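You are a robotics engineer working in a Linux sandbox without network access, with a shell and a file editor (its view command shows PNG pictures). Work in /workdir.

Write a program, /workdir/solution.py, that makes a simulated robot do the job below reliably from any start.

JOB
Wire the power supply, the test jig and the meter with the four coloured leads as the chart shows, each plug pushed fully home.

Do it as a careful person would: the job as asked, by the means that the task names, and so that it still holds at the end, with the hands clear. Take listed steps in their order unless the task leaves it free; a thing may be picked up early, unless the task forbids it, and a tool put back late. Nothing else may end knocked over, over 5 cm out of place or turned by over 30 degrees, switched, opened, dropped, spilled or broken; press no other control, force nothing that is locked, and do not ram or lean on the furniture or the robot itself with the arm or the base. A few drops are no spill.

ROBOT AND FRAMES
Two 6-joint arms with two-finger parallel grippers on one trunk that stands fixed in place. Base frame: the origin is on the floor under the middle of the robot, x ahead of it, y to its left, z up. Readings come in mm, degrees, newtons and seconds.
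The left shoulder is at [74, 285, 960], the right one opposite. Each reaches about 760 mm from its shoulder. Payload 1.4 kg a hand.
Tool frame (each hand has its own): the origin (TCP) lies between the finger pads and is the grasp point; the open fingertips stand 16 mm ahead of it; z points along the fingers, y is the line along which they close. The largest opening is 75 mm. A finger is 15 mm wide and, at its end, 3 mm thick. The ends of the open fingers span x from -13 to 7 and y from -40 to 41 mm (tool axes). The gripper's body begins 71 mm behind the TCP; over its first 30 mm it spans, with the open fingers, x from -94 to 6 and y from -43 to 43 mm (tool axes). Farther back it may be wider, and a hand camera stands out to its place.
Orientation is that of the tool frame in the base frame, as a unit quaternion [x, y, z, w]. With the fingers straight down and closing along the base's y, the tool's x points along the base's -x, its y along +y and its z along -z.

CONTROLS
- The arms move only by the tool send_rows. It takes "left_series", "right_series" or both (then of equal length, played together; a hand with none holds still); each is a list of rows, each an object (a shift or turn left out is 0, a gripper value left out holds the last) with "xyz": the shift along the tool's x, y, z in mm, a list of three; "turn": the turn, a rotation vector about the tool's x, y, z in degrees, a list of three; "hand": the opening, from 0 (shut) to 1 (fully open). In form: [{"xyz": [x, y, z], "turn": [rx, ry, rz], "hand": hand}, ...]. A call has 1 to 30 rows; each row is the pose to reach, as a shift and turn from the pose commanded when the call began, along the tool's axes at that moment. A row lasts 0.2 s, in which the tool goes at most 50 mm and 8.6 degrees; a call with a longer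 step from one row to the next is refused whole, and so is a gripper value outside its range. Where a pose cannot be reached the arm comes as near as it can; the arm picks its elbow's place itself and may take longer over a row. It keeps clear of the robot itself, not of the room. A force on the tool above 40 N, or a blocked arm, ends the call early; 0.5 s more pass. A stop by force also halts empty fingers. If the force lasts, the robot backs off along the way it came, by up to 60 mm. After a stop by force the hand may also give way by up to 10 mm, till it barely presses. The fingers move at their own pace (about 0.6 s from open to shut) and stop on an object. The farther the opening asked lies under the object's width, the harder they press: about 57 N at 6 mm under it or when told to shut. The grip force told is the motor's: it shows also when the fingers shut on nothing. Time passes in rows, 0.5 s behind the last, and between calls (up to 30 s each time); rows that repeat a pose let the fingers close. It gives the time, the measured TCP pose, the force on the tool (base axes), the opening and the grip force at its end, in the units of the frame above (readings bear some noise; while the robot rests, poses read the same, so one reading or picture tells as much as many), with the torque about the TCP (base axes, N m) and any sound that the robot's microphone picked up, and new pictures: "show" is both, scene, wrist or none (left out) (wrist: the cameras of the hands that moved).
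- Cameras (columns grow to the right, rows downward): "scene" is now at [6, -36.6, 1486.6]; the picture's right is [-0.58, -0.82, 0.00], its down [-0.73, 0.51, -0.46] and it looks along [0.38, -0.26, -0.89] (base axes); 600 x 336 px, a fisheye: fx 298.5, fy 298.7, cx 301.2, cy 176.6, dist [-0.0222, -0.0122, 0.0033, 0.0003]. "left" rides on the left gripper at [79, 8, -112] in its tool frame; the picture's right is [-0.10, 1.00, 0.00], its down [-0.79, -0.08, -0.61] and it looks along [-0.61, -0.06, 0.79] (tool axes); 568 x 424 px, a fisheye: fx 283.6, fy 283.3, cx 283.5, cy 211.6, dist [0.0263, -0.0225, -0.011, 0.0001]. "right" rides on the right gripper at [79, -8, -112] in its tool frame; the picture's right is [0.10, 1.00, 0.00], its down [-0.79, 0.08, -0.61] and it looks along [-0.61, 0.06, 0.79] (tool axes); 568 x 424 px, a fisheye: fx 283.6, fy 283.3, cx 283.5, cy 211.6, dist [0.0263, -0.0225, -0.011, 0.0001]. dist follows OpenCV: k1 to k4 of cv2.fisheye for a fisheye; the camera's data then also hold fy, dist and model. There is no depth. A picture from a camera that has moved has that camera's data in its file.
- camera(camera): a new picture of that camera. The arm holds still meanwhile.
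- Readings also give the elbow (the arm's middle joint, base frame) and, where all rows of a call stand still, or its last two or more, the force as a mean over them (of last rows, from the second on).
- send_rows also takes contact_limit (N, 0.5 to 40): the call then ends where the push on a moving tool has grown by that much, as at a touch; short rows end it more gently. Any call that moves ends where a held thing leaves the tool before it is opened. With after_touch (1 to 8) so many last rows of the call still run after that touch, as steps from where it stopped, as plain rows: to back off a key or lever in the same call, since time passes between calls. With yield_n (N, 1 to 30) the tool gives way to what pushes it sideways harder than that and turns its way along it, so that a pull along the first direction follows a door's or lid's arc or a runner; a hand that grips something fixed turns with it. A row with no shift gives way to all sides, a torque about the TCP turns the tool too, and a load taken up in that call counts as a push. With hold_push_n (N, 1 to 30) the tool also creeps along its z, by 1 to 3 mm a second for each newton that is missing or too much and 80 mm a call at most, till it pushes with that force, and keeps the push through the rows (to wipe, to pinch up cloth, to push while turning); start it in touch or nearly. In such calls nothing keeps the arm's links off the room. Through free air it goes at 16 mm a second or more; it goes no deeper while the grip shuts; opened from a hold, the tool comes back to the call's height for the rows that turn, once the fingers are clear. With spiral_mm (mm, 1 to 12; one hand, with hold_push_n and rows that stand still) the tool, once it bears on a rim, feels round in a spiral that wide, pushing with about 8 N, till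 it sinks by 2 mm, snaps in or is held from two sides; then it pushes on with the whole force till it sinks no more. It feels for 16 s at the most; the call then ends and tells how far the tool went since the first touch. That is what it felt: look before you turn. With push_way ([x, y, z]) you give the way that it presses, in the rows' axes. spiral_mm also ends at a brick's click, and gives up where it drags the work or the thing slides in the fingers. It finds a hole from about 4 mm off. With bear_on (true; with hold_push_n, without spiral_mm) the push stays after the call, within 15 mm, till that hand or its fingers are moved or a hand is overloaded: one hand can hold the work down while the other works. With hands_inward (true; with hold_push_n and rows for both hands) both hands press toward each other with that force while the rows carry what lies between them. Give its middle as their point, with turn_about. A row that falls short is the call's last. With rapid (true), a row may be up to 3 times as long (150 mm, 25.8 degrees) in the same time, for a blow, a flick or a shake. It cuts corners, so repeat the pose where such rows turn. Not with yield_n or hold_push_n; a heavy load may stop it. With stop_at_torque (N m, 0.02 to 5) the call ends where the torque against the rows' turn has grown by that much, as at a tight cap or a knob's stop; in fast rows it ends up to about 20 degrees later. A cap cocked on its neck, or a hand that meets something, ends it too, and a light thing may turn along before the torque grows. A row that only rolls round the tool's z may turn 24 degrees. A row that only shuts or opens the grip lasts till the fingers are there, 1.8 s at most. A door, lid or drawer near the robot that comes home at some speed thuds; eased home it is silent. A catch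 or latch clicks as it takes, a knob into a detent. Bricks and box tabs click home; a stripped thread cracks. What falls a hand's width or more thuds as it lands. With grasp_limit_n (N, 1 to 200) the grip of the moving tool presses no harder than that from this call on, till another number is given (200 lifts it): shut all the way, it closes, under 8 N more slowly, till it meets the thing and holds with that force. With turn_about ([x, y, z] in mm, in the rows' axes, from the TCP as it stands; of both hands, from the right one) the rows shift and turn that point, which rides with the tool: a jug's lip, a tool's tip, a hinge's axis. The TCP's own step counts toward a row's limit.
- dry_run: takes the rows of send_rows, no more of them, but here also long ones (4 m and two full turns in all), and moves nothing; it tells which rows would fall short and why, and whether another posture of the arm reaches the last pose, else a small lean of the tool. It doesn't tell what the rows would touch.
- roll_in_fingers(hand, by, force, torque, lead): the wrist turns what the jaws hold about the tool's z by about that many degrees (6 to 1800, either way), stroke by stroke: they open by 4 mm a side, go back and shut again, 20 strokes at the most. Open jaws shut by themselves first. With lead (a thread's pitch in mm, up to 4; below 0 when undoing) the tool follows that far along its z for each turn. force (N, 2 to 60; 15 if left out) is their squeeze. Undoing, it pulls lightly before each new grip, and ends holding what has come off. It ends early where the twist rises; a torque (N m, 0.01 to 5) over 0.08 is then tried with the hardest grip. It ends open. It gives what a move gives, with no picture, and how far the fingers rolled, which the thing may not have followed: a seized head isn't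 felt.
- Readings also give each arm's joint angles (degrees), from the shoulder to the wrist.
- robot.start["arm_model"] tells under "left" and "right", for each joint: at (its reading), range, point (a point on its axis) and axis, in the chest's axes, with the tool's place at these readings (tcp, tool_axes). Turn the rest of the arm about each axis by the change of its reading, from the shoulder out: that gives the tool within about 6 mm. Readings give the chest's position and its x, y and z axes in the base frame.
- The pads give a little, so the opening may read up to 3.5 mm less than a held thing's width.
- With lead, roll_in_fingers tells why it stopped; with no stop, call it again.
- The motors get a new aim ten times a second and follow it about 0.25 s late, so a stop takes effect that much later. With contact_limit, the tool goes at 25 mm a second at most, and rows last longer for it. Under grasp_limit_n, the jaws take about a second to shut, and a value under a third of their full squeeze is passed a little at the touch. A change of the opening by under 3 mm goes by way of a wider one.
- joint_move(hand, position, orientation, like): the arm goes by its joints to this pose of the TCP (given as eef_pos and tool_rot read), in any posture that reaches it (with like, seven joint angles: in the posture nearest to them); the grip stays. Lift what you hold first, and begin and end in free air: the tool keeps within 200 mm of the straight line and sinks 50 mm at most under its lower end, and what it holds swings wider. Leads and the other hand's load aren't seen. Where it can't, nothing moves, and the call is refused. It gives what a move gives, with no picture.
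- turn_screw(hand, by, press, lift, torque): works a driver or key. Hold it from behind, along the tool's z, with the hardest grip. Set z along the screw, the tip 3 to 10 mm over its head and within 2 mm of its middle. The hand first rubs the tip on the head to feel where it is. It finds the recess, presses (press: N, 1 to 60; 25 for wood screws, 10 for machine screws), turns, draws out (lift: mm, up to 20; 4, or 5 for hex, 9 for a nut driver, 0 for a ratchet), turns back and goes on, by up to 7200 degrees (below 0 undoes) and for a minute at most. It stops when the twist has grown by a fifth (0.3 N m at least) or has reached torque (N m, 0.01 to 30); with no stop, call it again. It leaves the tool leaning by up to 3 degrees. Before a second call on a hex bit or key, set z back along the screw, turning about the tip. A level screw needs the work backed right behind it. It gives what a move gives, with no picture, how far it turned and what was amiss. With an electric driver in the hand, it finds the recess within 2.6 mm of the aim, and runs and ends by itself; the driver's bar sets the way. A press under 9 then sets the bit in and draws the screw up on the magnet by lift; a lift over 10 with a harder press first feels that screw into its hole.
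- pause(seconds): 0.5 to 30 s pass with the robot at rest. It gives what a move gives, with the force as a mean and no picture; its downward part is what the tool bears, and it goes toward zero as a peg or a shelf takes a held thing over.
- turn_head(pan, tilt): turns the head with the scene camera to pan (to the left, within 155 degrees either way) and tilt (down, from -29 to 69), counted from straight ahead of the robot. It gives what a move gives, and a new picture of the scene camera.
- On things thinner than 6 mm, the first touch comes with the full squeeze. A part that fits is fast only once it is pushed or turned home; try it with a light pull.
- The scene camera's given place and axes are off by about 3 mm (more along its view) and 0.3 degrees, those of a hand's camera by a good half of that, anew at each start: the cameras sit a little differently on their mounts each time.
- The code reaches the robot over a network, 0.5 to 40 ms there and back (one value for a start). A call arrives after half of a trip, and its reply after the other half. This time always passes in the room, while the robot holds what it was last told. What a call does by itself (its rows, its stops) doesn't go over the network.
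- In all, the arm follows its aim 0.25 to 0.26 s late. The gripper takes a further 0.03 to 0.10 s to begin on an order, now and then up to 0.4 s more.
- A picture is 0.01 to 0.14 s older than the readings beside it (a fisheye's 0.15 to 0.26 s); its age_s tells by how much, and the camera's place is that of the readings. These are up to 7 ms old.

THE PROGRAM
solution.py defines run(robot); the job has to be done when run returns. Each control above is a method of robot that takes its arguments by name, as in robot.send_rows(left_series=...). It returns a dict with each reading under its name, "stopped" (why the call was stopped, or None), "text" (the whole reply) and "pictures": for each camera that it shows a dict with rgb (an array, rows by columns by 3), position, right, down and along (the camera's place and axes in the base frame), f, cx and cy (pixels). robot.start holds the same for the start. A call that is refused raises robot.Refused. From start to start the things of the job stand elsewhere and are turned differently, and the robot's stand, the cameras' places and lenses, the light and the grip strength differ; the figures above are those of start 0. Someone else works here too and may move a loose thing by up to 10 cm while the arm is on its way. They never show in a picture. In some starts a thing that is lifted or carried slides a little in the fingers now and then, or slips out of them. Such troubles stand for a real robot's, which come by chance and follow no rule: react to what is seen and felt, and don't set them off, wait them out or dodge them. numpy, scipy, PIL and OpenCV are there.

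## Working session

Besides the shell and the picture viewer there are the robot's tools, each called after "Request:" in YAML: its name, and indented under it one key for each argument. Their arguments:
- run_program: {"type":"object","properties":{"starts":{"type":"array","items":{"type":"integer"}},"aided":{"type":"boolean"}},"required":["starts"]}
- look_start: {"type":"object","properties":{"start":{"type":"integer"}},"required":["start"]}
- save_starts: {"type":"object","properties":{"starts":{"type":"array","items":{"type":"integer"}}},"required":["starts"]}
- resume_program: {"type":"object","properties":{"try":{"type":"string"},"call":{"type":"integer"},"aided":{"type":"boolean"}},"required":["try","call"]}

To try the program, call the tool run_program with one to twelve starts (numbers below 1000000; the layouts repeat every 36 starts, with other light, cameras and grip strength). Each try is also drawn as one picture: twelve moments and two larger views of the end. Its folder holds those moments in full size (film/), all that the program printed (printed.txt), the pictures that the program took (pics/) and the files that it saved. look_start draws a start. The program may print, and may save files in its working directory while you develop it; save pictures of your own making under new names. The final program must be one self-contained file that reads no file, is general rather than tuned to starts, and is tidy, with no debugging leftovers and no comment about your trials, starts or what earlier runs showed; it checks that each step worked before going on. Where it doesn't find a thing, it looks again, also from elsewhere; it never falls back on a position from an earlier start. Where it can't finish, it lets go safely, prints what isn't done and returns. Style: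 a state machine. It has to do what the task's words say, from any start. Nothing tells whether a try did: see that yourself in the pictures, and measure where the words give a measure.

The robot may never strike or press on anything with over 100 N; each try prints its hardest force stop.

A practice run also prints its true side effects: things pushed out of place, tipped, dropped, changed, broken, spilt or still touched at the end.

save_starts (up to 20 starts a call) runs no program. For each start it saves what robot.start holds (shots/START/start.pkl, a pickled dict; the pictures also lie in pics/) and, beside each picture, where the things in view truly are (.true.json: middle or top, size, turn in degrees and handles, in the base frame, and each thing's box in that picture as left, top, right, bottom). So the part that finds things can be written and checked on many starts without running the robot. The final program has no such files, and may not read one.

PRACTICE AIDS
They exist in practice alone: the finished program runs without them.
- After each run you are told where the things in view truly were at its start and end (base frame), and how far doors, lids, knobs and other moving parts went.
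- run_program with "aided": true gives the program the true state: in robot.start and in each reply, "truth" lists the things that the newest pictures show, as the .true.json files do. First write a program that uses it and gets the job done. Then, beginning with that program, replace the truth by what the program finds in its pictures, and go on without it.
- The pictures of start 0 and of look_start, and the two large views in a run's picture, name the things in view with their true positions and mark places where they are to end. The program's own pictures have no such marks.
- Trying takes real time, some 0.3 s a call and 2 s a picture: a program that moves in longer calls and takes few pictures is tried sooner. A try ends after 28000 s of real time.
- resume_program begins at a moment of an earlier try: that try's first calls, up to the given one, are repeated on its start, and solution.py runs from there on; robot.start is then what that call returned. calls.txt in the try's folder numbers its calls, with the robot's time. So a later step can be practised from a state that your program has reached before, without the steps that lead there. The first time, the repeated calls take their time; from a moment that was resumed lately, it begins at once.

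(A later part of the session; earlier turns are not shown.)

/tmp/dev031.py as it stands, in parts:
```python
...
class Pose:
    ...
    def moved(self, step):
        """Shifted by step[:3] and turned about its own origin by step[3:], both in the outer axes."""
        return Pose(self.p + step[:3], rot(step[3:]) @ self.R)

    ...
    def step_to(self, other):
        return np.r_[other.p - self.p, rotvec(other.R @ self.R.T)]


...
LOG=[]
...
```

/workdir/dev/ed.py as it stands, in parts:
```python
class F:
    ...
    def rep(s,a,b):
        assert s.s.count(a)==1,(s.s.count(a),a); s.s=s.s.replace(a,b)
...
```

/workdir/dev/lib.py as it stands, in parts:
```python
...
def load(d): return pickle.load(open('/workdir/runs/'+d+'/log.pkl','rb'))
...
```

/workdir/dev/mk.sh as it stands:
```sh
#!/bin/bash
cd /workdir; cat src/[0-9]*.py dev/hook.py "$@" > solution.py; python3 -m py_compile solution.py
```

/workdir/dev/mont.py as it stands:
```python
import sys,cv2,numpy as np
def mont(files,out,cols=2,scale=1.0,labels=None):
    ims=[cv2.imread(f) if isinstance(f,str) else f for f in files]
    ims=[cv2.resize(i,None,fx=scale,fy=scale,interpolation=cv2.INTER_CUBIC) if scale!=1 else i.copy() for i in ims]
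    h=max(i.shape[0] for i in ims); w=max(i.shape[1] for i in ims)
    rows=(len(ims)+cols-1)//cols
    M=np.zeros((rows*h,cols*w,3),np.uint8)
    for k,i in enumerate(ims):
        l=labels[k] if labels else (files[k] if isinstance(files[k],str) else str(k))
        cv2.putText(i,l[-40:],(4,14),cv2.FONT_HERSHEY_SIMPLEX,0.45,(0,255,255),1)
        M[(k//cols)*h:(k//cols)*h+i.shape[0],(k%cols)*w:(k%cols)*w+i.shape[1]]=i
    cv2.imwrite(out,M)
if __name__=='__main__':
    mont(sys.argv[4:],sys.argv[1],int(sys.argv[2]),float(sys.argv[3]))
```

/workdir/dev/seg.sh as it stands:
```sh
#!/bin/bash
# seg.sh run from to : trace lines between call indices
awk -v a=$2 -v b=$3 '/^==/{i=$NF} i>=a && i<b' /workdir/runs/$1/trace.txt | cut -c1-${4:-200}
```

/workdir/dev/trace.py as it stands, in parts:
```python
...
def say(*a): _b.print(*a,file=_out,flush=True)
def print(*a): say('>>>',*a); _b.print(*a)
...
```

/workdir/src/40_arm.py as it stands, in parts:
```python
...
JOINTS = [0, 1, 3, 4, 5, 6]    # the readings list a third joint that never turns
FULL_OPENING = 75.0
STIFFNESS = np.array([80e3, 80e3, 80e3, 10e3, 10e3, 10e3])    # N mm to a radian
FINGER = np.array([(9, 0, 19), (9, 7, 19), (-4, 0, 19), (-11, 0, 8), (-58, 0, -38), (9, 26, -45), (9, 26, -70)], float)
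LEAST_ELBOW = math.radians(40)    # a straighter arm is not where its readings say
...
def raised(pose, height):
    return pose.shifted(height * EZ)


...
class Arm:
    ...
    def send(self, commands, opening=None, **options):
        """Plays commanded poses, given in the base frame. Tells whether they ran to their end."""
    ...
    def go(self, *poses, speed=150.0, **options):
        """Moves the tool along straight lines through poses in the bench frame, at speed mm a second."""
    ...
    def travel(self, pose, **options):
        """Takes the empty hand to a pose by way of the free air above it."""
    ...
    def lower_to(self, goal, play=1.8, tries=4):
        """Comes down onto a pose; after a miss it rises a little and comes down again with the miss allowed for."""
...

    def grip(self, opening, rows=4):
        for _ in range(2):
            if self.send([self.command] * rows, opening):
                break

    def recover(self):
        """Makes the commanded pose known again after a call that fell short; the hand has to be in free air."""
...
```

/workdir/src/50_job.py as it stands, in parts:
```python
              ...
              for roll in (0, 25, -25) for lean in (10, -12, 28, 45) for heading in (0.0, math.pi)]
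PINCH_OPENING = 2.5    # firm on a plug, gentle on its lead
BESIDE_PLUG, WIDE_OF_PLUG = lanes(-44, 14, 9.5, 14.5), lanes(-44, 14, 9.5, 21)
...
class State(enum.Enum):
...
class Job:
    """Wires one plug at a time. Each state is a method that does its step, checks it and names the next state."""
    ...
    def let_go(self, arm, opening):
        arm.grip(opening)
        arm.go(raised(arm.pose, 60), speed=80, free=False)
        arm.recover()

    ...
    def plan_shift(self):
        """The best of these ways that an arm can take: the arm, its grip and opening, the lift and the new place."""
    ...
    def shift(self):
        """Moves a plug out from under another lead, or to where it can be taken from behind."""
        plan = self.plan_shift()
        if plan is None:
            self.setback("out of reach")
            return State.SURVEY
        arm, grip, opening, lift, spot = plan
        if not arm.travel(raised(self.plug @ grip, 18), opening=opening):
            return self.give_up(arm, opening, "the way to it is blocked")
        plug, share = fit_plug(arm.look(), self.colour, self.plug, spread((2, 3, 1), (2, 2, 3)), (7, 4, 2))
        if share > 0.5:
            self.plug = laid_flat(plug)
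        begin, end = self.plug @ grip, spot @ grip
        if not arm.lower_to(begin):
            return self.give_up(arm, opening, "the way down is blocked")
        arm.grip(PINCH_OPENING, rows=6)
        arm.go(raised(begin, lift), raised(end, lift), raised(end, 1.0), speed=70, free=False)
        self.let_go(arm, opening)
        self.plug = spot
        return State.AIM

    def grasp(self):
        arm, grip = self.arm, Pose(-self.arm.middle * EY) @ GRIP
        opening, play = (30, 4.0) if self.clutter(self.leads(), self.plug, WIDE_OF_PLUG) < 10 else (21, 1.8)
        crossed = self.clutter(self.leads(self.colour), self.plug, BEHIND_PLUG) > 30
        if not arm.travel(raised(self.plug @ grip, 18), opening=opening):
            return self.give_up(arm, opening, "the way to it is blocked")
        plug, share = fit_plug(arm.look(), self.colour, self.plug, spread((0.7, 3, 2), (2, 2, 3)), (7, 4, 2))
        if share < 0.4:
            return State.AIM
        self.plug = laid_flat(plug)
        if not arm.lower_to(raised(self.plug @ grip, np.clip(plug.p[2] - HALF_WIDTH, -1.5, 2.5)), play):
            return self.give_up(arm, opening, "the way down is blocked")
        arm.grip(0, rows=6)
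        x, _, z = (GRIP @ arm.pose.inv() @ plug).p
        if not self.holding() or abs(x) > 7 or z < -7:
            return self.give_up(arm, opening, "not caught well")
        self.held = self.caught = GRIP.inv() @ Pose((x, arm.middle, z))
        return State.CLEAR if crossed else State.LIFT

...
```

```bash
cd /workdir; dev/seg.sh 033_start33 295 335 200; dev/seg.sh 033_start34 180 225 200; cat dev/show.py; cat dev/lib.py
```

```text
== SURVEY yellow A right i 296
   find yellow 0.46[-90 -306 -53] 0.16[-133 -258 135]
   loose {'yellow': ['[-90 -306 -53]']}
== CHOOSE yellow A right i 299
== AIM yellow VOLT right i 299
     look 301 True [0.7 -0.2 -0.6 0.0 -0.1 -0.1] 
   find yellow 0.58[-91 -305 -53] 0.26[-148 -248 142] 0.25[-150 -228 -45] 0.19[-186 -144 -112] 0.18[-176 -154 82]
   fit_plug yellow [-90.6 -305.5 6.3] hd -52 d [0.9 -0.3 0.2] [-2.3 0.3 0.9] share 0.84 loc True
   clutter 45 behind 11 lean -8
== SHIFT yellow VOLT right i 302
     look 305 True [-0.1 -1.0 0.5 0.0 -0.0 -0.1] 
   fit_plug yellow [-90.6 -304.9 6.2] hd -52 d [-0.4 0.4 0.0] [-1.3 -1.2 -0.0] share 0.98 loc True
   lower True 1 [0.9 -0.6 -0.7]
   ! 307 ['stopped in row 4 (right hand): the held thing left the tool; the commanded pose is now the measured one']
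   ! 308 ['stopped in row 6 (right hand): the held thing left the tool; the commanded pose is now the measured one']
   ! 309 ['stopped in row 2 (right hand): the held thing left the tool; the commanded pose is now the measured one']
   shifted to [-87 -277 -52]
== AIM yellow VOLT right i 313
     look 315 True [1.0 -2.0 -0.5 -0.1 -0.1 -0.4] 
   find yellow 0.65[-92 -305 -53] 0.26[-151 -228 -45] 0.22[-149 -247 142] 0.19[-167 -126 68] 0.18[-175 -156 82]
   fit_plug yellow [-92.3 -305.3 6.6] hd -51 d [0.6 -0.3 0.5] [-4.4 1.1 1.4] share 0.86 loc True
   clutter 52 behind 33 lean -8
== SHIFT yellow VOLT right i 316
     look 319 True [-0.1 -2.3 0.2 0.0 -0.0 -0.2] 
   fit_plug yellow [-91.7 -305.2 6.3] hd -51 d [0.3 0.4 0.2] [-1.0 -0.9 0.1] share 1.00 loc True
   lower True 1 [0.4 -1.1 -1.1]
   shifted to [-89 -277 -51]
== AIM yellow VOLT right i 325
     look 327 True [0.5 -0.6 -0.2 0.0 -0.1 0.1] 
   find yellow 0.65[-89 -277 -45] 0.23[-155 -206 -38] 0.23[-148 -225 142] 0.17[-186 -84 -128] 0.16[-40 56 180]
   fit_plug yellow [-89.5 -277.6 6.5] hd -48 d [0.2 -1.0 0.4] [-1.9 3.9 -2.8] share 0.86 loc True
   clutter 0 behind 24 lean -8
== GRASP yellow VOLT right i 330
     look 331 True [1.5 -0.3 0.6 0.0 -0.2 -0.0] 
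   fit_plug yellow [-88.4 -277.1 6.4] hd -48 d [0.3 1.2 0.3] [1.8 0.4 0.4] share 1.00 loc True
   lower True 1 [-0.8 -0.6 -1.5]
   held [0.1 -2.2 1.5] open 11.8
== LIFT yellow VOLT right i 334
== CHOOSE red IN + left i 182
== AIM blue COM right i 182
     look 184 True [4.2 0.0 3.6 -0.4 -0.2 0.3] 
   find blue 0.70[-136 -83 -8] 0.68[-117 67 -8] 0.37[-207 -80 180] 0.23[-227 -69 0] 0.18[-235 72 -173]
   fit_plug blue [-137.0 -83.9 6.6] hd -9 d [-0.5 -1.1 0.5] [-6.2 3.6 -1.4] share 0.91 loc True
   clutter 158 behind 207 lean -8
== SHIFT blue COM right i 185
     look 188 True [-1.5 -0.5 -0.4 -0.1 0.0 0.0] 
   fit_plug blue [-137.4 -83.6 7.4] hd -9 d [-0.5 0.2 1.2] [-3.4 -0.8 0.5] share 0.72 loc True
   lower True 7 [1.4 0.2 3.3]
   ! 198 ['heard: thud']
   shifted to [-131 -44 -9]
== AIM blue COM right i 200
     look 202 True [-0.3 1.3 -0.0 -0.0 -0.0 0.0] 
   find blue 0.69[-145 -42 -15] 0.69[-118 66 -15] 0.24[-261 -22 172] 0.20[-211 -24 165] 0.19[-171 87 -15]
   fit_plug blue [-145.3 -42.0 6.5] hd -12 d [0.0 0.4 0.4] [-3.7 3.2 3.0] share 0.70 loc True
   clutter 128 behind 17 lean -8
== SHIFT blue COM right i 203
     look 206 True [-0.1 0.0 -0.9 -0.1 0.2 -0.0] 
   fit_plug blue [-145.1 -41.7 6.2] hd -13 d [0.2 0.3 0.1] [0.2 -1.1 -0.4] share 0.91 loc True
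   lower True 7 [0.8 -0.1 2.5]
   shifted to [-161 -18 -12]
== AIM blue COM right i 218
     look 220 True [0.2 1.0 0.2 0.1 -0.1 -0.0] 
   find blue 0.73[-118 66 -15] 0.65[-158 -20 -8] 0.26[-227 -6 7] 0.23[-256 -6 7] 0.20[-180 90 158]
   fit_plug blue [-158.7 -20.8 6.5] hd -10 d [-0.2 -1.2 0.3] [-3.1 2.1 -2.6] share 0.98 loc True
   clutter 0 behind 0 lean -8
== GRASP blue COM right i 223
     look 224 True [0.8 0.2 -0.7 -0.0 0.1 -0.1] 
   fit_plug blue [-158.1 -20.3 6.5] hd -10 d [0.5 0.7 0.3] [0.2 -1.0 0.4] share 1.00 loc True
   lower True 1 [-1.5 0.2 -0.7]
   held [1.7 0.0 0.9] open 11.9
exec(open('/workdir/dev/lib.py').read())
# show.py run i1 i2 ... : nearest picture at/after each call index
L=load(sys.argv[1]); ims=[]
for a in sys.argv[2:]:
    for i in range(int(a),len(L)):
        ps=L[i][2].get('pictures') or {}
        if ps:
            cam,p=list(ps.items())[0]; im=np.asarray(p['rgb'])
            if cam=='scene': im=cv2.resize(im[110:300,120:480],None,fx=568/360,fy=568/360,interpolation=cv2.INTER_CUBIC); im=np.vstack([im,np.zeros((424-len(im),568,3),np.uint8)])
            else: im=im[::-1,::-1]
            im=bgr(im); cv2.putText(im,'%d %s'%(i,L[i][2].get('job',{}).get('state','')),(5,18),0,0.6,(0,255,255),2); ims.append(im); break
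n=min(3,len(ims)) if len(ims)!=4 else 2
while len(ims)%n: ims.append(np.zeros_like(ims[0]))
cv2.imwrite('/workdir/v/a.png',np.vstack([np.hstack(ims[k:k+n]) for k in range(0,len(ims),n)]))
import glob,pickle,sys,time
sys.path.insert(0,'/workdir/dev')
for _f in sorted(glob.glob('/workdir/src/[0-9]*.py')): exec(compile(open(_f).read(),_f,'exec'))
from mont import mont
np.set_printoptions(precision=2,suppress=True,linewidth=200)
def load(d): return pickle.load(open('/workdir/runs/'+d+'/log.pkl','rb'))
def pics(log,cam): return [r['pictures'][cam] for n,k,r in log if cam in r.get('pictures',{})]
def bgr(i): return np.ascontiguousarray(np.clip(i,0,255).astype(np.uint8)[...,::-1])
def views(L,side=None):
    out=[]
    for i,(n,k,r) in enumerate(L):
        if 'view' in r and (side is None or k['camera']==side):
            v=View(r['pictures'][k['camera']],Pose(*r['view'][:2])); v.located=r['view'][2]; v.state=r['state']; v.side=k['camera']; v.i=i; v.note=r.get('note',{}); v.truth=r.get('truth')
            v.mount=Pose(*r['state'][v.side]['mount']); v.tool=v.pose@v.mount.inv(); out.append(v)
            v.opening=[x for _,_,x in L[:i+1] if v.side+'_opening' in x][-1][v.side+'_opening']
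            for sd in (-1,1): v.block(v.tool((FINGER+v.opening/2*EY)*[1,sd,1]))
    return out
def crop(v,c,w,h,z,marks=(),lines=(),flip=True):
    x0,y0=int(round(c[0]-w/2)),int(round(c[1]-h/2))
    A=np.array([[z,0,-x0*z+z/2-.5],[0,z,-y0*z+z/2-.5]],float)
    im=bgr(cv2.warpAffine(v.rgb,A,(int(w*z),int(h*z)),flags=cv2.INTER_CUBIC))
    T=lambda p:tuple(int(round(a*8)) for a in A@[p[0],p[1],1])
    for pts,col in marks:
        for p in np.reshape(pts,(-1,2)): cv2.circle(im,T(p),14,col,-1,cv2.LINE_AA,3)
    for pts,col in lines:
        for a,b in zip(pts[:-1],pts[1:]): cv2.line(im,T(a),T(b),col,1,cv2.LINE_AA,3)
    return im[::-1,::-1].copy() if flip else im
def grid_img(v,frame,a,b,ra,rb,res,step=10,gamma=1.0):
    """plane through frame.p with axes a (right), b (up) in frame coordinates"""
    A=frame.R@a; Bv=frame.R@b
    o=frame.p+A*ra[0]+Bv*rb[1]; size=(int((ra[1]-ra[0])/res),int((rb[1]-rb[0])/res))
    im=v.flatten(v.rgb,o,A*res,-Bv*res,size)[0]; im=bgr(255*(im/255)**gamma)
    for x in range(int(math.ceil(ra[0]/step))*step,int(ra[1]),step):
        cv2.putText(im,str(x),(int((x-ra[0])/res)-8,size[1]-4),0,0.35,(0,0,255),1)
        for y in range(int(math.ceil(rb[0]/step))*step,int(rb[1]),step):
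            cv2.circle(im,(int(round((x-ra[0])/res)),int(round((rb[1]-y)/res))),1,(0,255,0) if x==0 or y==0 else (0,0,255),-1)
    for y in range(int(math.ceil(rb[0]/step))*step,int(rb[1]),step): cv2.putText(im,str(y),(0,int((rb[1]-y)/res)+4),0,0.35,(0,0,255),1)
    return im
def plug_crop(v,c,P,w=100,h=70,z=4,maps=False):
    pts,tg,ow=outline(P.inv()(v.pose.p))
    u=v
    if maps:
        import copy; u=copy.copy(v); u.rgb=np.repeat(colour_maps(v)[c][...,None],3,2)*170+30
    return crop(u,v.project(P(BODY_CENTRE)),w,h,z,[(v.project(P(pts)),(0,255,0)),(v.project(P(PIN_TIP)),(255,0,255))])
```

```bash
cd /workdir; cat > /tmp/q.py <<'E'
exec(open('/workdir/dev/lib.py').read())
for run,rs in (('033_start117',list(range(295,304))+list(range(316,321))+list(range(335,340))),('033_start33',list(range(305,313))+list(range(319,325)))):
    L=load(run)
    for i in rs:
        n,k,r=L[i]
        rows=k.get('right_series')
        print(i,n,rows and (len(rows),round(rows[-1].get('hand',-1)*75,1)),r.get('right_opening'),r.get('right_gripper_force'),r.get('right_eef_pos'),r.get('right_ft_force'),r.get('stopped'),r.get('heard'))
E
python3 /tmp/q.py; python3 dev/show.py 033_start117 292 296 306 313 332 351
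```

```text
295 send_rows (21, 17.0) 16.8 0.1 [414.0, -272.1, 776.7] [0.1, -1.6, 3.9] None None
296 camera None None None None None None None
297 send_rows (8, -75) 16.8 0.0 [417.3, -270.9, 759.7] [-6.1, -1.8, 1.2] None None
298 send_rows (6, 2.5) 3.5 4.8 [419.1, -270.7, 760.1] [0.0, -0.6, -0.3] stopped in row 5 (right hand): the held thing left the tool; the commanded pose is now the measured one None
299 send_rows (6, 2.5) 3.5 5.0 [419.1, -271.1, 760.1] [0.0, -0.7, -1.0] stopped in row 5 (right hand): the held thing left the tool; the commanded pose is now the measured one None
300 send_rows (9, -75) 3.5 5.0 [419.1, -271.1, 760.2] [0.2, 1.0, -0.3] stopped in row 2 (right hand): the held thing left the tool; the commanded pose is now the measured one None
301 send_rows (4, 17.0) 16.4 0.1 [419.1, -271.1, 760.2] [0.1, -0.1, -0.1] None None
302 send_rows (9, -75) 16.4 0.1 [419.4, -273.0, 819.7] [0.4, 0.9, -4.3] None None
303 joint_move None 16.4 0.0 [419.2, -272.5, 819.2] [1.1, -0.3, 0.2] None None
316 send_rows (8, -75) 16.4 0.0 [419.3, -270.5, 760.0] [-0.6, -0.5, 3.0] None None
317 send_rows (6, 2.5) 3.5 5.7 [419.1, -270.8, 759.3] [0.2, 0.1, -0.5] stopped in row 2 (right hand): the held thing left the tool; the commanded pose is now the measured one None
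318 send_rows (6, 2.5) 3.5 5.6 [419.1, -271.1, 759.4] [0.0, -1.7, 0.3] stopped in row 2 (right hand): the held thing left the tool; the commanded pose is now the measured one None
319 send_rows (9, -75) 3.5 5.4 [419.1, -270.7, 759.4] [0.2, -0.4, -0.5] stopped in row 3 (right hand): the held thing left the tool; the commanded pose is now the measured one None
320 send_rows (4, 17.0) 17.5 0.0 [419.1, -270.8, 759.4] [-0.5, -0.3, 0.1] None None
335 send_rows (8, -75) 17.5 0.0 [419.0, -271.1, 760.5] [-0.9, 0.9, 3.3] None None
336 send_rows (6, 2.5) 3.5 4.5 [418.8, -270.9, 759.3] [0.3, 0.3, -0.6] stopped in row 4 (right hand): the held thing left the tool; the commanded pose is now the measured one None
337 send_rows (6, 2.5) 3.5 5.9 [418.8, -270.4, 759.4] [0.3, 0.4, 0.1] stopped in row 5 (right hand): the held thing left the tool; the commanded pose is now the measured one None
338 send_rows (9, -75) 3.5 4.8 [418.7, -270.3, 759.3] [-0.8, -0.8, -0.4] stopped in row 2 (right hand): the held thing left the tool; the commanded pose is now the measured one None
339 send_rows (4, 17.0) 16.4 0.1 [418.7, -270.3, 759.3] [-0.8, -0.2, 0.5] None None
305 camera None None None None None None None
306 send_rows (8, -75) 16.8 0.1 [409.7, -216.6, 758.6] [0.5, -1.2, 3.9] None None
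307 send_rows (6, 2.5) 3.4 3.1 [409.6, -216.7, 758.4] [-0.1, -0.4, 0.6] stopped in row 4 (right hand): the held thing left the tool; the commanded pose is now the measured one None
308 send_rows (6, 2.5) 3.4 3.7 [409.7, -216.9, 758.4] [-0.4, 0.3, 0.2] stopped in row 6 (right hand): the held thing left the tool; the commanded pose is now the measured one None
309 send_rows (8, -75) 3.4 3.7 [409.7, -217.1, 758.4] [-0.2, 0.0, 0.3] stopped in row 2 (right hand): the held thing left the tool; the commanded pose is now the measured one None
310 send_rows (4, 17.0) 17.4 0.1 [409.7, -217.1, 758.4] [-0.1, -0.5, 0.9] None None
311 send_rows (9, -75) 17.4 0.1 [411.3, -219.1, 819.0] [-0.2, 1.3, -4.3] None None
312 joint_move None 17.4 0.0 [411.0, -218.7, 818.6] [-0.1, 0.4, 0.0] None None
319 camera None None None None None None None
320 send_rows (9, -75) 18.5 0.1 [414.9, -226.9, 758.2] [1.5, 0.9, 3.8] None None
321 send_rows (6, 2.5) 11.5 46.9 [414.8, -226.9, 758.1] [-1.3, 0.1, 4.0] None None
322 send_rows (8, -75) 11.5 46.6 [417.6, -197.3, 760.2] [-8.5, -3.3, 1.7] None None
323 send_rows (4, 19.0) 18.5 0.0 [417.9, -197.9, 760.5] [0.4, 0.1, 0.0] None None
324 send_rows (9, -75) 18.5 0.1 [418.2, -199.5, 821.2] [-1.4, 1.5, -5.3] None None
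```

View /workdir/v/a.png

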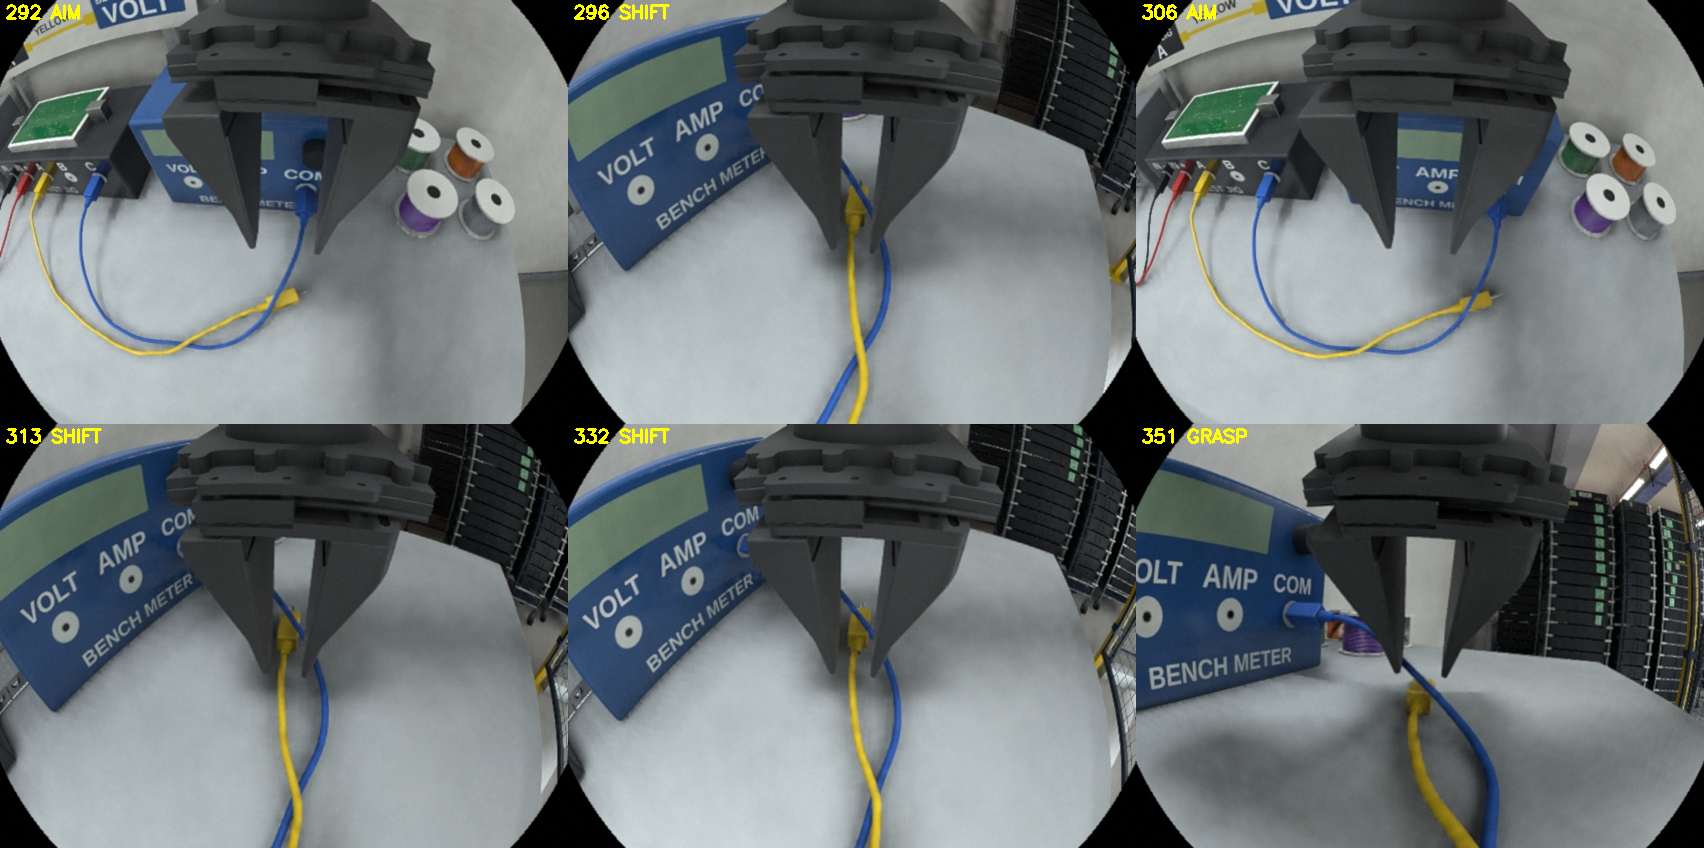

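```bash
cd /workdir; grep -c "left the tool" runs/0[23]*/trace.txt | grep -v ':0'; ls runs/*/log.pkl | wc -l; cat > /tmp/q.py <<'E'
exec(open('/workdir/dev/lib.py').read())
import os
for d in sorted(glob.glob('/workdir/runs/0[23]*')):
    if not os.path.exists(d+'/log.pkl') or 'SHIFT' not in open(d+'/trace.txt').read(): continue
    if int(d.split('/')[-1][:3])<24: continue
    L=load(d.split('/')[-1])
    for i,(n,k,r) in enumerate(L):
        if n=='send_rows' and r.get('job',{}).get('state')=='SHIFT':
            side='left' if 'left_series' in k else 'right'
            rows=k[side+'_series']
            if rows[-1].get('hand',1)*75<5 and r[side+'_opening']<10:
                print(d.split('/')[-1],i,round(rows[-1]['hand']*75,1),r[side+'_opening'],r[side+'_gripper_force'],(r['stopped'] or '')[:20],'| next',L[i+1][2].get(side+'_opening'),L[i+1][2].get(side+'_gripper_force'),(L[i+1][2].get('stopped') or '')[:20])
E
python3 /tmp/q.py
```

```text
runs/031_start13/trace.txt:1
runs/031_start17/trace.txt:1
runs/033_start117/trace.txt:9
runs/033_start33/trace.txt:3
69Traceback (most recent call last):
  File "/tmp/q.py", line 4, in <module>
    if not os.path.exists(d+'/log.pkl') or 'SHIFT' not in open(d+'/trace.txt').read(): continue
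                                                          ~~~~^^^^^^^^^^^^^^^^
FileNotFoundError: [Errno 2] No such file or directory: '/workdir/runs/023_start3/trace.txt'
```

```bash
cd /workdir; sed -i "s/if not os.path.exists(d+'\/log.pkl') or/if not os.path.exists(d+'\/log.pkl') or not os.path.exists(d+'\/trace.txt') or/" /tmp/q.py; time python3 /tmp/q.py
```

```text
024_start0 136 0.0 2.0 57.2  | next 2.0 56.4 
024_start3 225 0.0 2.1 58.9  | next 2.1 58.4 
024_start3 238 0.0 2.5 59.3  | next 2.5 59.2 
024_start3 290 0.0 4.6 58.9  | next 4.6 59.0 
024_start3 398 0.0 1.8 59.8  | next 1.8 58.5 
024_start3 411 0.0 1.6 59.4  | next 1.6 58.7 
026_start11 261 0.0 1.6 52.4  | next 1.6 52.3 
026_start12 591 0.0 1.5 51.0  | next 1.5 51.1 
026_start13 255 0.0 4.8 57.9  | next 4.8 58.2 
026_start9 310 0.0 1.7 58.9  | next 1.7 59.1 
028_start13 15 0.0 0.7 57.9  | next 16.7 0.1 
028_start13 28 0.0 0.7 57.5  | next 16.7 0.1 
028_start13 39 0.0 0.3 58.5  | next 16.7 0.0 
028_start13 57 0.0 4.8 58.1  | next 4.8 58.2 
029_start13 15 0.0 1.0 57.9  | next 1.0 58.3 
029_start13 35 0.0 0.0 46.0  | next 0.0 45.8 
031_start13 242 3.0 5.1 14.4  | next 4.8 13.1 
031_start14 193 3.0 3.6 2.1  | next 3.4 3.6 
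031_start14 252 3.0 5.0 14.5  | next 5.0 14.7 
031_start15 439 3.0 3.7 4.2  | next 3.5 3.5 
031_start4 302 3.0 3.4 3.5  | next 3.4 4.2 
032_start20 331 2.5 2.8 5.6  | next 2.8 5.4 
032_start22 255 2.5 4.6 12.9  | next 4.6 12.9 
032_start25 115 2.5 2.9 7.3  | next 2.9 7.5 
032_start30 346 2.5 5.7 25.8  | next 5.7 25.3 
033_start117 298 2.5 3.5 4.8 stopped in row 5 (ri | next 3.5 5.0 stopped in row 5 (ri
033_start117 299 2.5 3.5 5.0 stopped in row 5 (ri | next 3.5 5.0 stopped in row 2 (ri
033_start117 317 2.5 3.5 5.7 stopped in row 2 (ri | next 3.5 5.6 stopped in row 2 (ri
033_start117 318 2.5 3.5 5.6 stopped in row 2 (ri | next 3.5 5.4 stopped in row 3 (ri
033_start117 336 2.5 3.5 4.5 stopped in row 4 (ri | next 3.5 5.9 stopped in row 5 (ri
033_start117 337 2.5 3.5 5.9 stopped in row 5 (ri | next 3.5 4.8 stopped in row 2 (ri
033_start118 253 2.5 3.5 5.6  | next 3.5 5.6 
033_start120 375 2.5 2.8 4.1  | next 2.8 3.9 
033_start33 307 2.5 3.4 3.1 stopped in row 4 (ri | next 3.4 3.7 stopped in row 6 (ri
033_start33 308 2.5 3.4 3.7 stopped in row 6 (ri | next 3.4 3.7 stopped in row 2 (ri
033_start34 214 2.5 3.5 5.9  | next 3.1 4.8 
033_start34 337 2.5 5.2 26.7  | next 5.2 27.4 
real	0m4.722s
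user	0m3.323s
sys	0m1.443s
```

```bash
cd /workdir; cat dev/resume.py dev/hook.py; cat dev/ed.py
```

```text
exec(open('/workdir/dev/lib.py').read())
# resume.py RUN CALL STATE : builds solution.py that goes on after that call
import subprocess,re
L=load(sys.argv[1]); i=int(sys.argv[2]); S=L[0][2]
j=[r['job'] for _,_,r in L[:i+1] if 'job' in r][-1]
if 'seated' not in j:
    done={r['job']['socket'] for _,_,r in L[:i+1] if 'snap' in str(r.get('heard'))}
    j=dict(seated=done,latched=done,sounds={s:sum(s in str(r.get('heard')) for _,_,r in L[:i+1]) for s in('snap','pop')})
st={k:v for k,v in S.items() if k not in('pictures','truth')}
st['pictures']={c:dict(p,rgb=np.zeros((4,4,3),np.uint8)) for c,p in S['pictures'].items()}
data=pickle.dumps((st,L[i][2]['state'],{k:j[k] for k in('seated','latched','sounds')}),0)
open('/workdir/dev/_resume.py','w').write('''
class _R:
    def __init__(s,r,st): s._r=r; s.start=st
    def __getattr__(s,n): return getattr(s._r,n)
def run(robot):
    st,A,j=pickle.loads(%r)
    job=Job(_R(robot,st)); job.seated,job.latched=set(j['seated']),set(j['latched']); job.link.sounds.update(j['sounds'])
    for a in job.link.arms:
        s=A[a.side]; a.bench=job.bench=Pose(*s['bench']); a.errors=s['errors']; a.friction.band=s['band']; a.friction.bias=s['bias']
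        a.covariance=s.get('cov',a.covariance*0.03); a.middle=s.get('middle',0.0); a.adrift=True
    job.link.call('pause',seconds=0.5)
    for a in job.link.arms: a.recover()
    job.start=lambda: State.%s
    try:
        if '_extra' in globals(): _extra(job)
        job.run()
    except Exception: say(_tb.format_exc()); raise
    finally: savelog()
'''%(data,sys.argv[3]))
subprocess.run(['/workdir/dev/mk.sh','dev/trace.py','dev/_resume.py']+sys.argv[4:])
import pickle
LOG=[]
_call=Link.call
def _logged(self,name,**kw):
    r=_call(self,name,**kw)
    d=dict(r)
    d['state']={a.side:dict(q=a.joints.copy(),pose=(a.pose.p,a.pose.R),errors=a.errors.copy(),cov=a.covariance.copy(),middle=a.middle,band=a.friction.band.copy(),bias=a.friction.bias.copy(),bench=(a.bench.p,a.bench.R),mount=(a.mount.p,a.mount.R)) for a in self.arms}
    if not LOG: LOG.append(('start',{},self.robot.start))
    LOG.append((name,kw,d)); return r
_send=Arm.send
def _send2(self,*a,**k):
    ok=_send(self,*a,**k); LOG[-1][2]['lag']=(self.side,self.lag,ok); return ok
Arm.send=_send2
Link.call=_logged
_look=Arm.look
def _look2(self,*a,**k):
    v=_look(self,*a,**k); LOG[-1][2]['view']=(v.pose.p,v.pose.R,v.located); return v
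Arm.look=_look2
def note(**k): LOG[-1][2].setdefault('note',{}).update(k)
def savelog(): pickle.dump(LOG,open('log.pkl','wb'))
np.set_printoptions(precision=2,suppress=True,linewidth=200)
def begin(robot):
    link=Link(robot)
    for a in link.arms: a.go(Pose([200,a.sign*520,1000],tool_axes(a.sign*0.8,0)),speed=200)
    v=View(link.call('turn_head',pan=0,tilt=55)['pictures']['scene']); B=locate_bench(v)
    for a in link.arms: a.bench=B
    return link,B
class F:
    def __init__(s,n): s.n='/workdir/'+n; s.s=open(s.n).read()
    def __enter__(s): return s
    def __exit__(s,t,*a):
        if t is None: open(s.n,'w').write(s.s)
    def rep(s,a,b):
        assert s.s.count(a)==1,(s.s.count(a),a); s.s=s.s.replace(a,b)
    def between(s,a,b,new):
        i=s.s.index(a); j=s.s.index(b,i); s.s=s.s[:i]+new+s.s[j:]
```

```bash
cd /workdir; cat > dev/x_pinch.py <<'E'
def _shift(self):
    arm, grip, opening, lift, spot = self.plan_shift()
    arm.travel(raised(self.plug @ grip, 18), opening=opening)
    begin, end = self.plug @ grip, spot @ grip
    arm.lower_to(begin)
    for op in (2.5,2.0,1.5,1.0,0.5,2.0,1.5,1.0):
        i=len(LOG)
        arm.grip(op, rows=6)
        arm.go(raised(begin, 2).moved(0.2*begin.step_to(end)),speed=20,free=False)
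        arm.go(raised(begin, 1),speed=20,free=False)
        say('OP',op,[(r[arm.side+'_opening'],r[arm.side+'_gripper_force'],(r['stopped'] or '')[:16]) for n,k,r in LOG[i:]])
        arm.grip(opening)
        arm.go(raised(begin,12),speed=30,free=False); arm.recover()
        arm.lower_to(begin)
    self.let_go(arm, opening)
    return State.FINISH
Job.shift=_shift
E
python3 dev/resume.py 033_start117 283 SURVEY dev/x_pinch.py; ls runs | tail -3
```

```text
033_start33
033_start34
033_start35
```

Request:
resume_program:
  try: "033_start117"
  call: 283
  aided: true

```text
start 117: the program ran to its end; ended at 658 s after 77 calls; force stops 0; side effects: none; picture: runs/034_start117/film.png
truly, at the start (base frame, mm): black test lead middle [369.0, 344.0, 743.0]; black plug middle [494.0, 393.0, 746.0], turned -103.0 degrees; black plug middle [461.0, 246.0, 746.0], turned -103.0 degrees; red test lead middle [303.0, 113.0, 744.0]; red plug middle [411.0, 193.0, 746.0], turned -87.0 degrees; red plug middle [418.0, 43.0, 746.0], turned -87.0 degrees; blue test lead middle [351.0, 20.0, 743.0]; blue plug middle [485.0, 24.0, 746.0], turned -123.0 degrees; blue plug middle [404.0, -103.0, 746.0], turned -123.0 degrees; yellow test lead middle [343.0, -245.0, 743.0]; yellow plug middle [473.0, -212.0, 746.0], turned -110.0 degrees; yellow plug middle [422.0, -353.0, 746.0], turned -110.0 degrees
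truly, at the end (base frame, mm): black test lead middle [419.0, 182.0, 761.0]; black plug middle [523.0, 275.0, 785.0], turned -90.0 degrees; red test lead middle [421.0, 154.0, 760.0]; red plug middle [523.0, 220.0, 785.0], turned -90.0 degrees; red plug middle [523.0, 50.0, 785.0], turned -90.0 degrees; blue test lead middle [424.0, -214.0, 759.0]; blue plug middle [523.0, -100.0, 785.0], turned -90.0 degrees; blue plug middle [523.0, -330.0, 785.0], turned -90.0 degrees; yellow test lead middle [401.0, -118.0, 751.0]; yellow plug middle [523.0, 0.0, 785.0], turned -90.0 degrees; yellow plug middle [432.0, -304.0, 746.0], turned -154.0 degrees; carton of cable ties middle [545.0, 545.0, 760.0], turned -93.0 degrees; carton of crimps middle [545.0, 460.0, 760.0], turned -91.0 degrees; spool of grey wire middle [545.0, -545.0, 763.0], turned -90.0 degrees; spool of purple wire middle [545.0, -460.0, 763.0], turned -90.0 degrees
Not done: the yellow lead is not home in VOLT.
```

```bash
cd /workdir; grep -h "^OP" runs/034*/trace.txt
```

```text
OP 2.5 [(3.5, 5.4, 'stopped in row 6'), (3.5, 5.8, 'stopped in row 3'), (3.5, 3.2, 'stopped in row 2'), (3.5, 3.6, 'stopped in row 2')]
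OP 2.0 [(2.1, 59.2, ''), (2.1, 58.6, ''), (3.5, 5.8, 'stopped in row 8')]
OP 1.5 [(3.1, 13.9, 'stopped in row 4'), (2.8, 20.0, ''), (2.8, 20.4, ''), (2.8, 20.0, '')]
OP 1.0 [(1.8, 59.1, ''), (1.8, 58.9, ''), (1.8, 58.7, '')]
OP 0.5 [(1.8, 58.7, ''), (1.8, 59.0, ''), (1.8, 58.9, '')]
OP 2.0 [(3.1, 10.1, ''), (3.1, 9.8, ''), (3.1, 9.5, '')]
OP 1.5 [(3.1, 5.5, 'stopped in row 2'), (3.1, 5.4, 'stopped in row 3'), (3.1, 4.9, 'stopped in row 8'), (3.1, 5.5, 'stopped in row 2')]
OP 1.0 [(1.8, 59.1, ''), (1.8, 59.0, ''), (1.8, 59.2, '')]
```

```bash
cd /workdir; cat > dev/x_pinch.py <<'E'
def _shift(self):
    arm, grip, opening, lift, spot = self.plan_shift()
    arm.travel(raised(self.plug @ grip, 18), opening=opening)
    begin, end = self.plug @ grip, spot @ grip
    arm.lower_to(begin)
    for op in (15,20,12,15,20,25,15,20):
        i=len(LOG)
        arm.send([arm.command]*8, 0, grasp_limit_n=op)
        arm.go(raised(begin, 2).moved(0.2*begin.step_to(end)),speed=20,free=False)
        arm.go(raised(begin, 1),speed=20,free=False)
        say('OP',op,[(r[arm.side+'_opening'],r[arm.side+'_gripper_force'],(r['stopped'] or '')[:16]) for n,k,r in LOG[i:]])
        arm.grip(opening)
        arm.go(raised(begin,12),speed=30,free=False); arm.recover()
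        arm.lower_to(begin)
    self.let_go(arm, opening)
    return State.FINISH
Job.shift=_shift
E
python3 dev/resume.py 033_start117 283 SURVEY dev/x_pinch.py; cat runs/028_start13/trace.txt | head -60 | cut -c1-200; cat runs/029_start13/trace.txt | head -40 | cut -c1-200
```

```text
== START None None None i 4
   bench [ 533.49 -102.91  743.11]
== SURVEY None None None i 4
   find yellow 0.45[-33 -307 -53]
   loose {'yellow': ['[-33 -307 -53]']}
== CHOOSE None None None i 7
== AIM yellow VOLT right i 7
     look 9 True [-0.4 -0.4 -1.6 0.2 0.3 0.0] 
   find yellow 0.64[-33 -302 -45] 0.28[-149 -140 90] 0.27[-135 -202 -67] 0.24[-123 -227 150] 0.20[-86 -256 142]
   fit_plug yellow [-32.9 -303.4 6.6] hd -48 d [0.8 -1.3 0.5] [0.9 3.2 -2.9] share 0.86 loc True
   clutter 150 behind 37 lean 0
== SHIFT yellow VOLT right i 10
   lower True 1 [-0.6 0.4 -0.4]
   shifted to [-33 -303 -48]
== AIM yellow VOLT right i 18
     look 20 True [0.6 -0.0 -0.1 -0.1 -0.1 0.1] 
   find yellow 0.56[-33 -304 -45] 0.29[-148 -141 90] 0.27[-136 -198 -67] 0.24[-123 -228 150] 0.20[-89 -255 142]
   fit_plug yellow [-33.6 -303.5 6.3] hd -46 d [-1.4 -0.1 0.1] [8.0 2.4 -0.8] share 0.88 loc True
   clutter 131 behind 102 lean 0
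== SHIFT yellow VOLT right i 21
   lower True 3 [1.5 0.3 0.1]
   shifted to [-34 -304 -46]
== AIM yellow VOLT right i 31
     look 33 True [0.3 -0.2 -0.1 -0.1 -0.1 -0.0] 
   find yellow 0.64[-33 -304 -45] 0.32[-148 -138 90] 0.26[-135 -199 -67] 0.23[-122 -228 150] 0.20[-88 -256 142]
   fit_plug yellow [-34.0 -304.2 6.4] hd -46 d [0.0 -0.7 0.2] [6.9 3.1 -1.1] share 0.95 loc True
   clutter 131 behind 80 lean 0
== SHIFT yellow VOLT right i 34
   lower True 1 [-1.2 0.3 -0.9]
   shifted to [-34 -304 -46]
== AIM yellow VOLT right i 42
     look 44 True [0.2 0.0 0.1 0.0 -0.0 -0.0] 
   find yellow 0.61[-34 -306 -45] 0.33[-148 -135 90] 0.30[-136 -201 -67] 0.22[-131 -225 150] 0.18[-147 -109 -98]
   fit_plug yellow [-35.8 -305.5 6.6] hd -47 d [-1.1 -1.1 0.4] [1.2 2.2 -2.1] share 0.95 loc True
   clutter 0 behind 0 lean 0
== SHIFT yellow VOLT right i 46
   lower True 1 [1.6 -0.3 0.4]
   shifted to [-60 -275 -47]
== AIM yellow VOLT right i 61
     look 63 True [0.5 -0.3 0.6 0.0 -0.1 0.1] 
   find yellow 0.60[-64 -274 -45] 0.22[-135 -202 -30] 0.20[-132 -218 150] 0.16[-166 -190 -67] 0.15[-188 -136 -105]
   fit_plug yellow [-63.2 -275.2 6.7] hd -46 d [1.2 -0.8 0.5] [1.6 3.3 -1.4] share 0.98 loc True
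   clutter 0 behind 0 lean 0
== GRASP yellow VOLT right i 66
     look 67 False [0.0 -0.0 -0.0 0.0 -0.0 0.0] 
   fit_plug yellow [-61.5 -274.8 5.3] hd -46 d [0.9 1.5 -0.9] [4.5 -0.3 0.6] share 0.93 loc False
   lower True 3 [-1.2 -0.5 -0.6]
   held [0.1 0.0 0.0] open 11.9
== LIFT yellow VOLT right i 72
== MEASURE yellow VOLT right i 73
     look 74 True [-0.3 -0.2 1.3 -0.0 -0.1 0.0] tip [-98.8 -0.8 9.0]
   fit_held yellow tip [-0.0 0.1 1.1] pitch -1.8 [0.55 0.61 0.65 0.68 0.35 0.46] loc True
     look 76 True [0.7 -0.1 0.3 -0.0 -0.1 0.0] tip [-36.1 -0.5 -0.7]
== APPROACH yellow VOLT right i 77
     look 79 True [0.4 0.1 0.9 -0.0 -0.2 -0.0] tip [-5.8 -0.6 0.2]
   tip [-6.0 -0.6 -0.5] seen [-5.8 -0.6 0.2] open 11.6
== CATCH yellow VOLT right i 80
   tip [3.8 -0.7 -1.6] seen [-5.8 -0.6 0.2] open 11.6
== PRESS yellow VOLT right i 81
     F 3 True [5.0 -0.7 -0.7] 
== START None None None i 4
   bench [ 533.49 -102.91  743.11]
== SURVEY None None None i 4
   find yellow 0.45[-33 -307 -53]
   loose {'yellow': ['[-33 -307 -53]']}
== CHOOSE None None None i 7
== AIM yellow VOLT right i 7
     look 9 True [-0.8 -0.2 -1.7 0.1 0.3 -0.0] 
   find yellow 0.63[-33 -302 -45] 0.27[-136 -200 -67] 0.26[-149 -140 90] 0.21[-118 -232 150] 0.20[-82 -260 142]
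   fit_plug yellow [-33.1 -303.3 6.6] hd -47 d [0.6 -1.3 0.5] [0.5 4.5 -2.5] share 0.84 loc True
   clutter 173 behind 42 lean 0
== SHIFT yellow VOLT right i 10
   lower True 1 [-0.2 0.2 -0.1]
   shifted to [-32 -275 -47]
== AIM yellow VOLT right i 19
     look 21 True [1.0 -0.1 0.2 0.0 -0.2 0.1] 
   find yellow 0.62[-33 -278 -53] 0.21[-133 -202 158] 0.16[-60 -236 -30] 0.15[-156 -98 82] 0.14[-51 61 180]
   fit_plug yellow [-33.5 -278.8 6.6] hd -51 d [0.2 -0.5 0.4] [0.7 1.7 1.2] share 0.88 loc True
   clutter 0 behind 0 lean 0
== SHIFT yellow VOLT right i 23
   lower True 1 [0.1 0.5 0.2]
   shifted to [-34 -279 -51]
== AIM yellow VOLT right i 39
     look 41 True [0.3 -0.5 -0.2 -0.1 -0.0 0.1] 
   find yellow 0.24[-117 -149 -75] 0.21[-122 -92 82] 0.21[-72 -162 150] 0.15[-122 -61 82] 0.12[-62 50 -173]
>>> yellow plug for VOLT: not where it was seen
   clutter 0 behind 0 lean 0
== SURVEY yellow VOLT right i 42
   find yellow 0.48[-204 -360 -90]
   ! 43 ['heard: thud']
   loose {'yellow': ['[-204 -360 -90]']}
== CHOOSE yellow VOLT right i 45
== AIM yellow VOLT right i 45
     look 47 True [0.4 -0.1 0.5 0.1 -0.1 0.1] 
   find yellow 0.61[-204 -360 -90] 0.21[-189 -291 68] 0.19[-133 -100 75] 0.18[-28 50 -158] 0.17[-188 -263 75]
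   fit_plug yellow [-203.4 -360.4 6.4] hd -91 d [0.7 0.2 0.3] [1.2 3.7 -1.0] share 0.86 loc True
   clutter 0 behind 0 lean -8
== GRASP yellow VOLT right i 50
     look 51 False [0.0 -0.0 -0.0 0.0 -0.0 -0.0] 
   fit_plug yellow [-202.1 -363.8 4.3] hd -91 d [3.4 1.4 -1.8] [2.0 -0.5 -0.4] share 0.98 loc False
```

Request:
resume_program:
  try: "033_start117"
  call: 283
  aided: true

```text
start 117: the program ran to its end; ended at 666 s after 72 calls; force stops 0; side effects: none; picture: runs/035_start117/film.png
truly, at the start (base frame, mm): black test lead middle [369.0, 344.0, 743.0]; black plug middle [494.0, 393.0, 746.0], turned -103.0 degrees; black plug middle [461.0, 246.0, 746.0], turned -103.0 degrees; red test lead middle [303.0, 113.0, 744.0]; red plug middle [411.0, 193.0, 746.0], turned -87.0 degrees; red plug middle [418.0, 43.0, 746.0], turned -87.0 degrees; blue test lead middle [351.0, 20.0, 743.0]; blue plug middle [485.0, 24.0, 746.0], turned -123.0 degrees; blue plug middle [404.0, -103.0, 746.0], turned -123.0 degrees; yellow test lead middle [343.0, -245.0, 743.0]; yellow plug middle [473.0, -212.0, 746.0], turned -110.0 degrees; yellow plug middle [422.0, -353.0, 746.0], turned -110.0 degrees
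truly, at the end (base frame, mm): black test lead middle [419.0, 182.0, 761.0]; black plug middle [523.0, 275.0, 785.0], turned -90.0 degrees; black plug middle [523.0, 100.0, 785.0], turned -90.0 degrees; red test lead middle [421.0, 154.0, 760.0]; red plug middle [523.0, 220.0, 785.0], turned -90.0 degrees; red plug middle [523.0, 50.0, 785.0], turned -90.0 degrees; blue test lead middle [424.0, -213.0, 759.0]; blue plug middle [523.0, -100.0, 785.0], turned -90.0 degrees; blue plug middle [523.0, -330.0, 785.0], turned -90.0 degrees; yellow test lead middle [404.0, -123.0, 751.0]; yellow plug middle [435.0, -313.0, 746.0], turned -155.0 degrees; carton of cable ties middle [545.0, 545.0, 760.0], turned -93.0 degrees; carton of crimps middle [545.0, 460.0, 760.0], turned -91.0 degrees; spool of grey wire middle [545.0, -545.0, 763.0], turned -90.0 degrees; spool of purple wire middle [545.0, -460.0, 763.0], turned -90.0 degrees
Not done: the yellow lead is not home in VOLT.
```

```bash
cd /workdir; grep -h "^OP" runs/035*/trace.txt
```

```text
OP 15 [(2.8, 18.6, ''), (2.8, 18.8, ''), (2.8, 18.5, '')]
OP 20 [(2.8, 20.6, ''), (2.8, 21.0, ''), (2.8, 21.5, '')]
OP 12 [(2.4, 23.8, ''), (2.4, 23.6, ''), (2.4, 23.6, '')]
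OP 15 [(2.4, 26.5, ''), (2.4, 26.4, ''), (2.4, 26.6, '')]
OP 20 [(2.8, 22.5, ''), (2.8, 22.5, ''), (2.8, 22.1, '')]
OP 25 [(2.4, 24.8, ''), (2.4, 24.9, ''), (2.4, 24.2, '')]
OP 15 [(2.4, 23.1, ''), (2.4, 23.4, ''), (2.4, 22.6, '')]
OP 20 [(2.4, 21.4, ''), (2.4, 21.7, ''), (2.4, 21.5, '')]
```

```bash
cd /workdir; python3 - <<'E'
exec(open('/workdir/dev/ed.py').read())
with F('src/40_arm.py') as f:
    f.rep('''    def grip(self, opening, rows=4):
        for _ in range(2):
            if self.send([self.command] * rows, opening):
                break
''','''    def open(self, opening):
        self.send([self.command] * 4, opening)

    def shut(self, force=FULL_GRIP):
        """Shuts the fingers till they press with this force in N."""
        for _ in range(2):
            if self.send([self.command] * (6 if force == FULL_GRIP else 8), 0.0, grasp_limit_n=force):
                break
''')
    f.rep('FULL_OPENING = 75.0\n','FULL_OPENING = 75.0\nFULL_GRIP = 200.0    # lifts any limit on the grip\'s force\n')
with F('src/50_job.py') as f:
    f.rep('PINCH_OPENING = 2.5    # firm on a plug, gentle on its lead','PINCH_FORCE = 18.0    # firm on a plug, gentle on its lead')
    f.rep('arm.grip(PINCH_OPENING, rows=6)','arm.shut(PINCH_FORCE)')
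    f.s=f.s.replace('arm.grip(0, rows=6)','arm.shut()').replace('arm.grip(','arm.open(')
E
grep -n "\.open(\|\.shut(\|\.grip(" src/*; cat > dev/t_jump.py <<'E'
exec(open('/workdir/dev/lib.py').read())
for d in sorted(sum((glob.glob(f'/workdir/runs/{a}*') for a in sys.argv[1:]),[])):
    L=load(d.split('/')[-1]); last={}; touched=set(); out=[]
    for i,(n,k,r) in enumerate(L):
        j=r.get('job',{})
        if j.get('state') in('GRASP','SHIFT') and n=='send_rows':
            side='left' if 'left_series' in k else 'right'
            if k[side+'_series'][-1].get('hand',1)<0.1: break
        for t in r.get('truth') or []:
            p=np.array(t.get('middle',t.get('top')),float); nm=t['name']
            if 'plug' in nm: continue
            if nm in last and np.linalg.norm(p-last[nm])>5: out.append((i,nm,last[nm],p))
            last[nm]=p
    last={}
    for i,(n,k,r) in enumerate(L):
        for t in r.get('truth') or []:
            p=np.array(t.get('middle',t.get('top')),float); nm=t['name']
            if 'plug' in nm or 'lead' in nm: continue
            if nm in last and np.linalg.norm(p-last[nm])>3: out.append((i,nm,last[nm],p))
            last[nm]=p
    print(d.split('/')[-1],out)
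E
python3 -c "
exec(open('/workdir/dev/lib.py').read())
L=load('033_start32'); print(L[0][2]['truth'][:2])"; python3 dev/t_jump.py 031 032 033
```

```text
src/50_job.py:164:        arm.open(opening)
src/50_job.py:177:        arm.open(28)
src/50_job.py:346:        arm.shut(PINCH_FORCE)
src/50_job.py:364:        arm.shut()
src/50_job.py:467:        arm.open(28)
src/50_job.py:501:        arm.shut()
src/50_job.py:536:                arm.open(28)
[{'name': 'black test lead', 'centre': [341.0, 269.0, 743.0], 'corners': [[399.0, 170.0, 746.0], [448.0, 311.0, 746.0], [326.0, 342.0, 742.0], [284.0, 231.0, 742.0]], 'top_z': 746.0}, {'name': 'black plug', 'centre': [471.0, 303.0, 746.0], 'size': [13.0, 13.0, 52.0], 'yaw': -109.0, 'tilt': 90, 'foot_top_z': [740.0, 753.0]}]
031_start1 []
031_start13 []
031_start14 []
031_start15 []
031_start16 []
031_start17 []
031_start18 []
031_start19 []
031_start2 []
031_start4 []
031_start5 []
031_start6 []
032_start20 []
032_start21 []
032_start22 []
032_start23 []
032_start24 []
032_start25 []
032_start26 []
032_start27 []
032_start28 []
032_start29 []
032_start30 []
032_start31 []
033_start108 []
033_start111 []
033_start115 []
033_start116 []
033_start117 []
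033_start118 []
033_start119 []
033_start120 []
033_start32 []
033_start33 []
033_start34 []
033_start35 []
```

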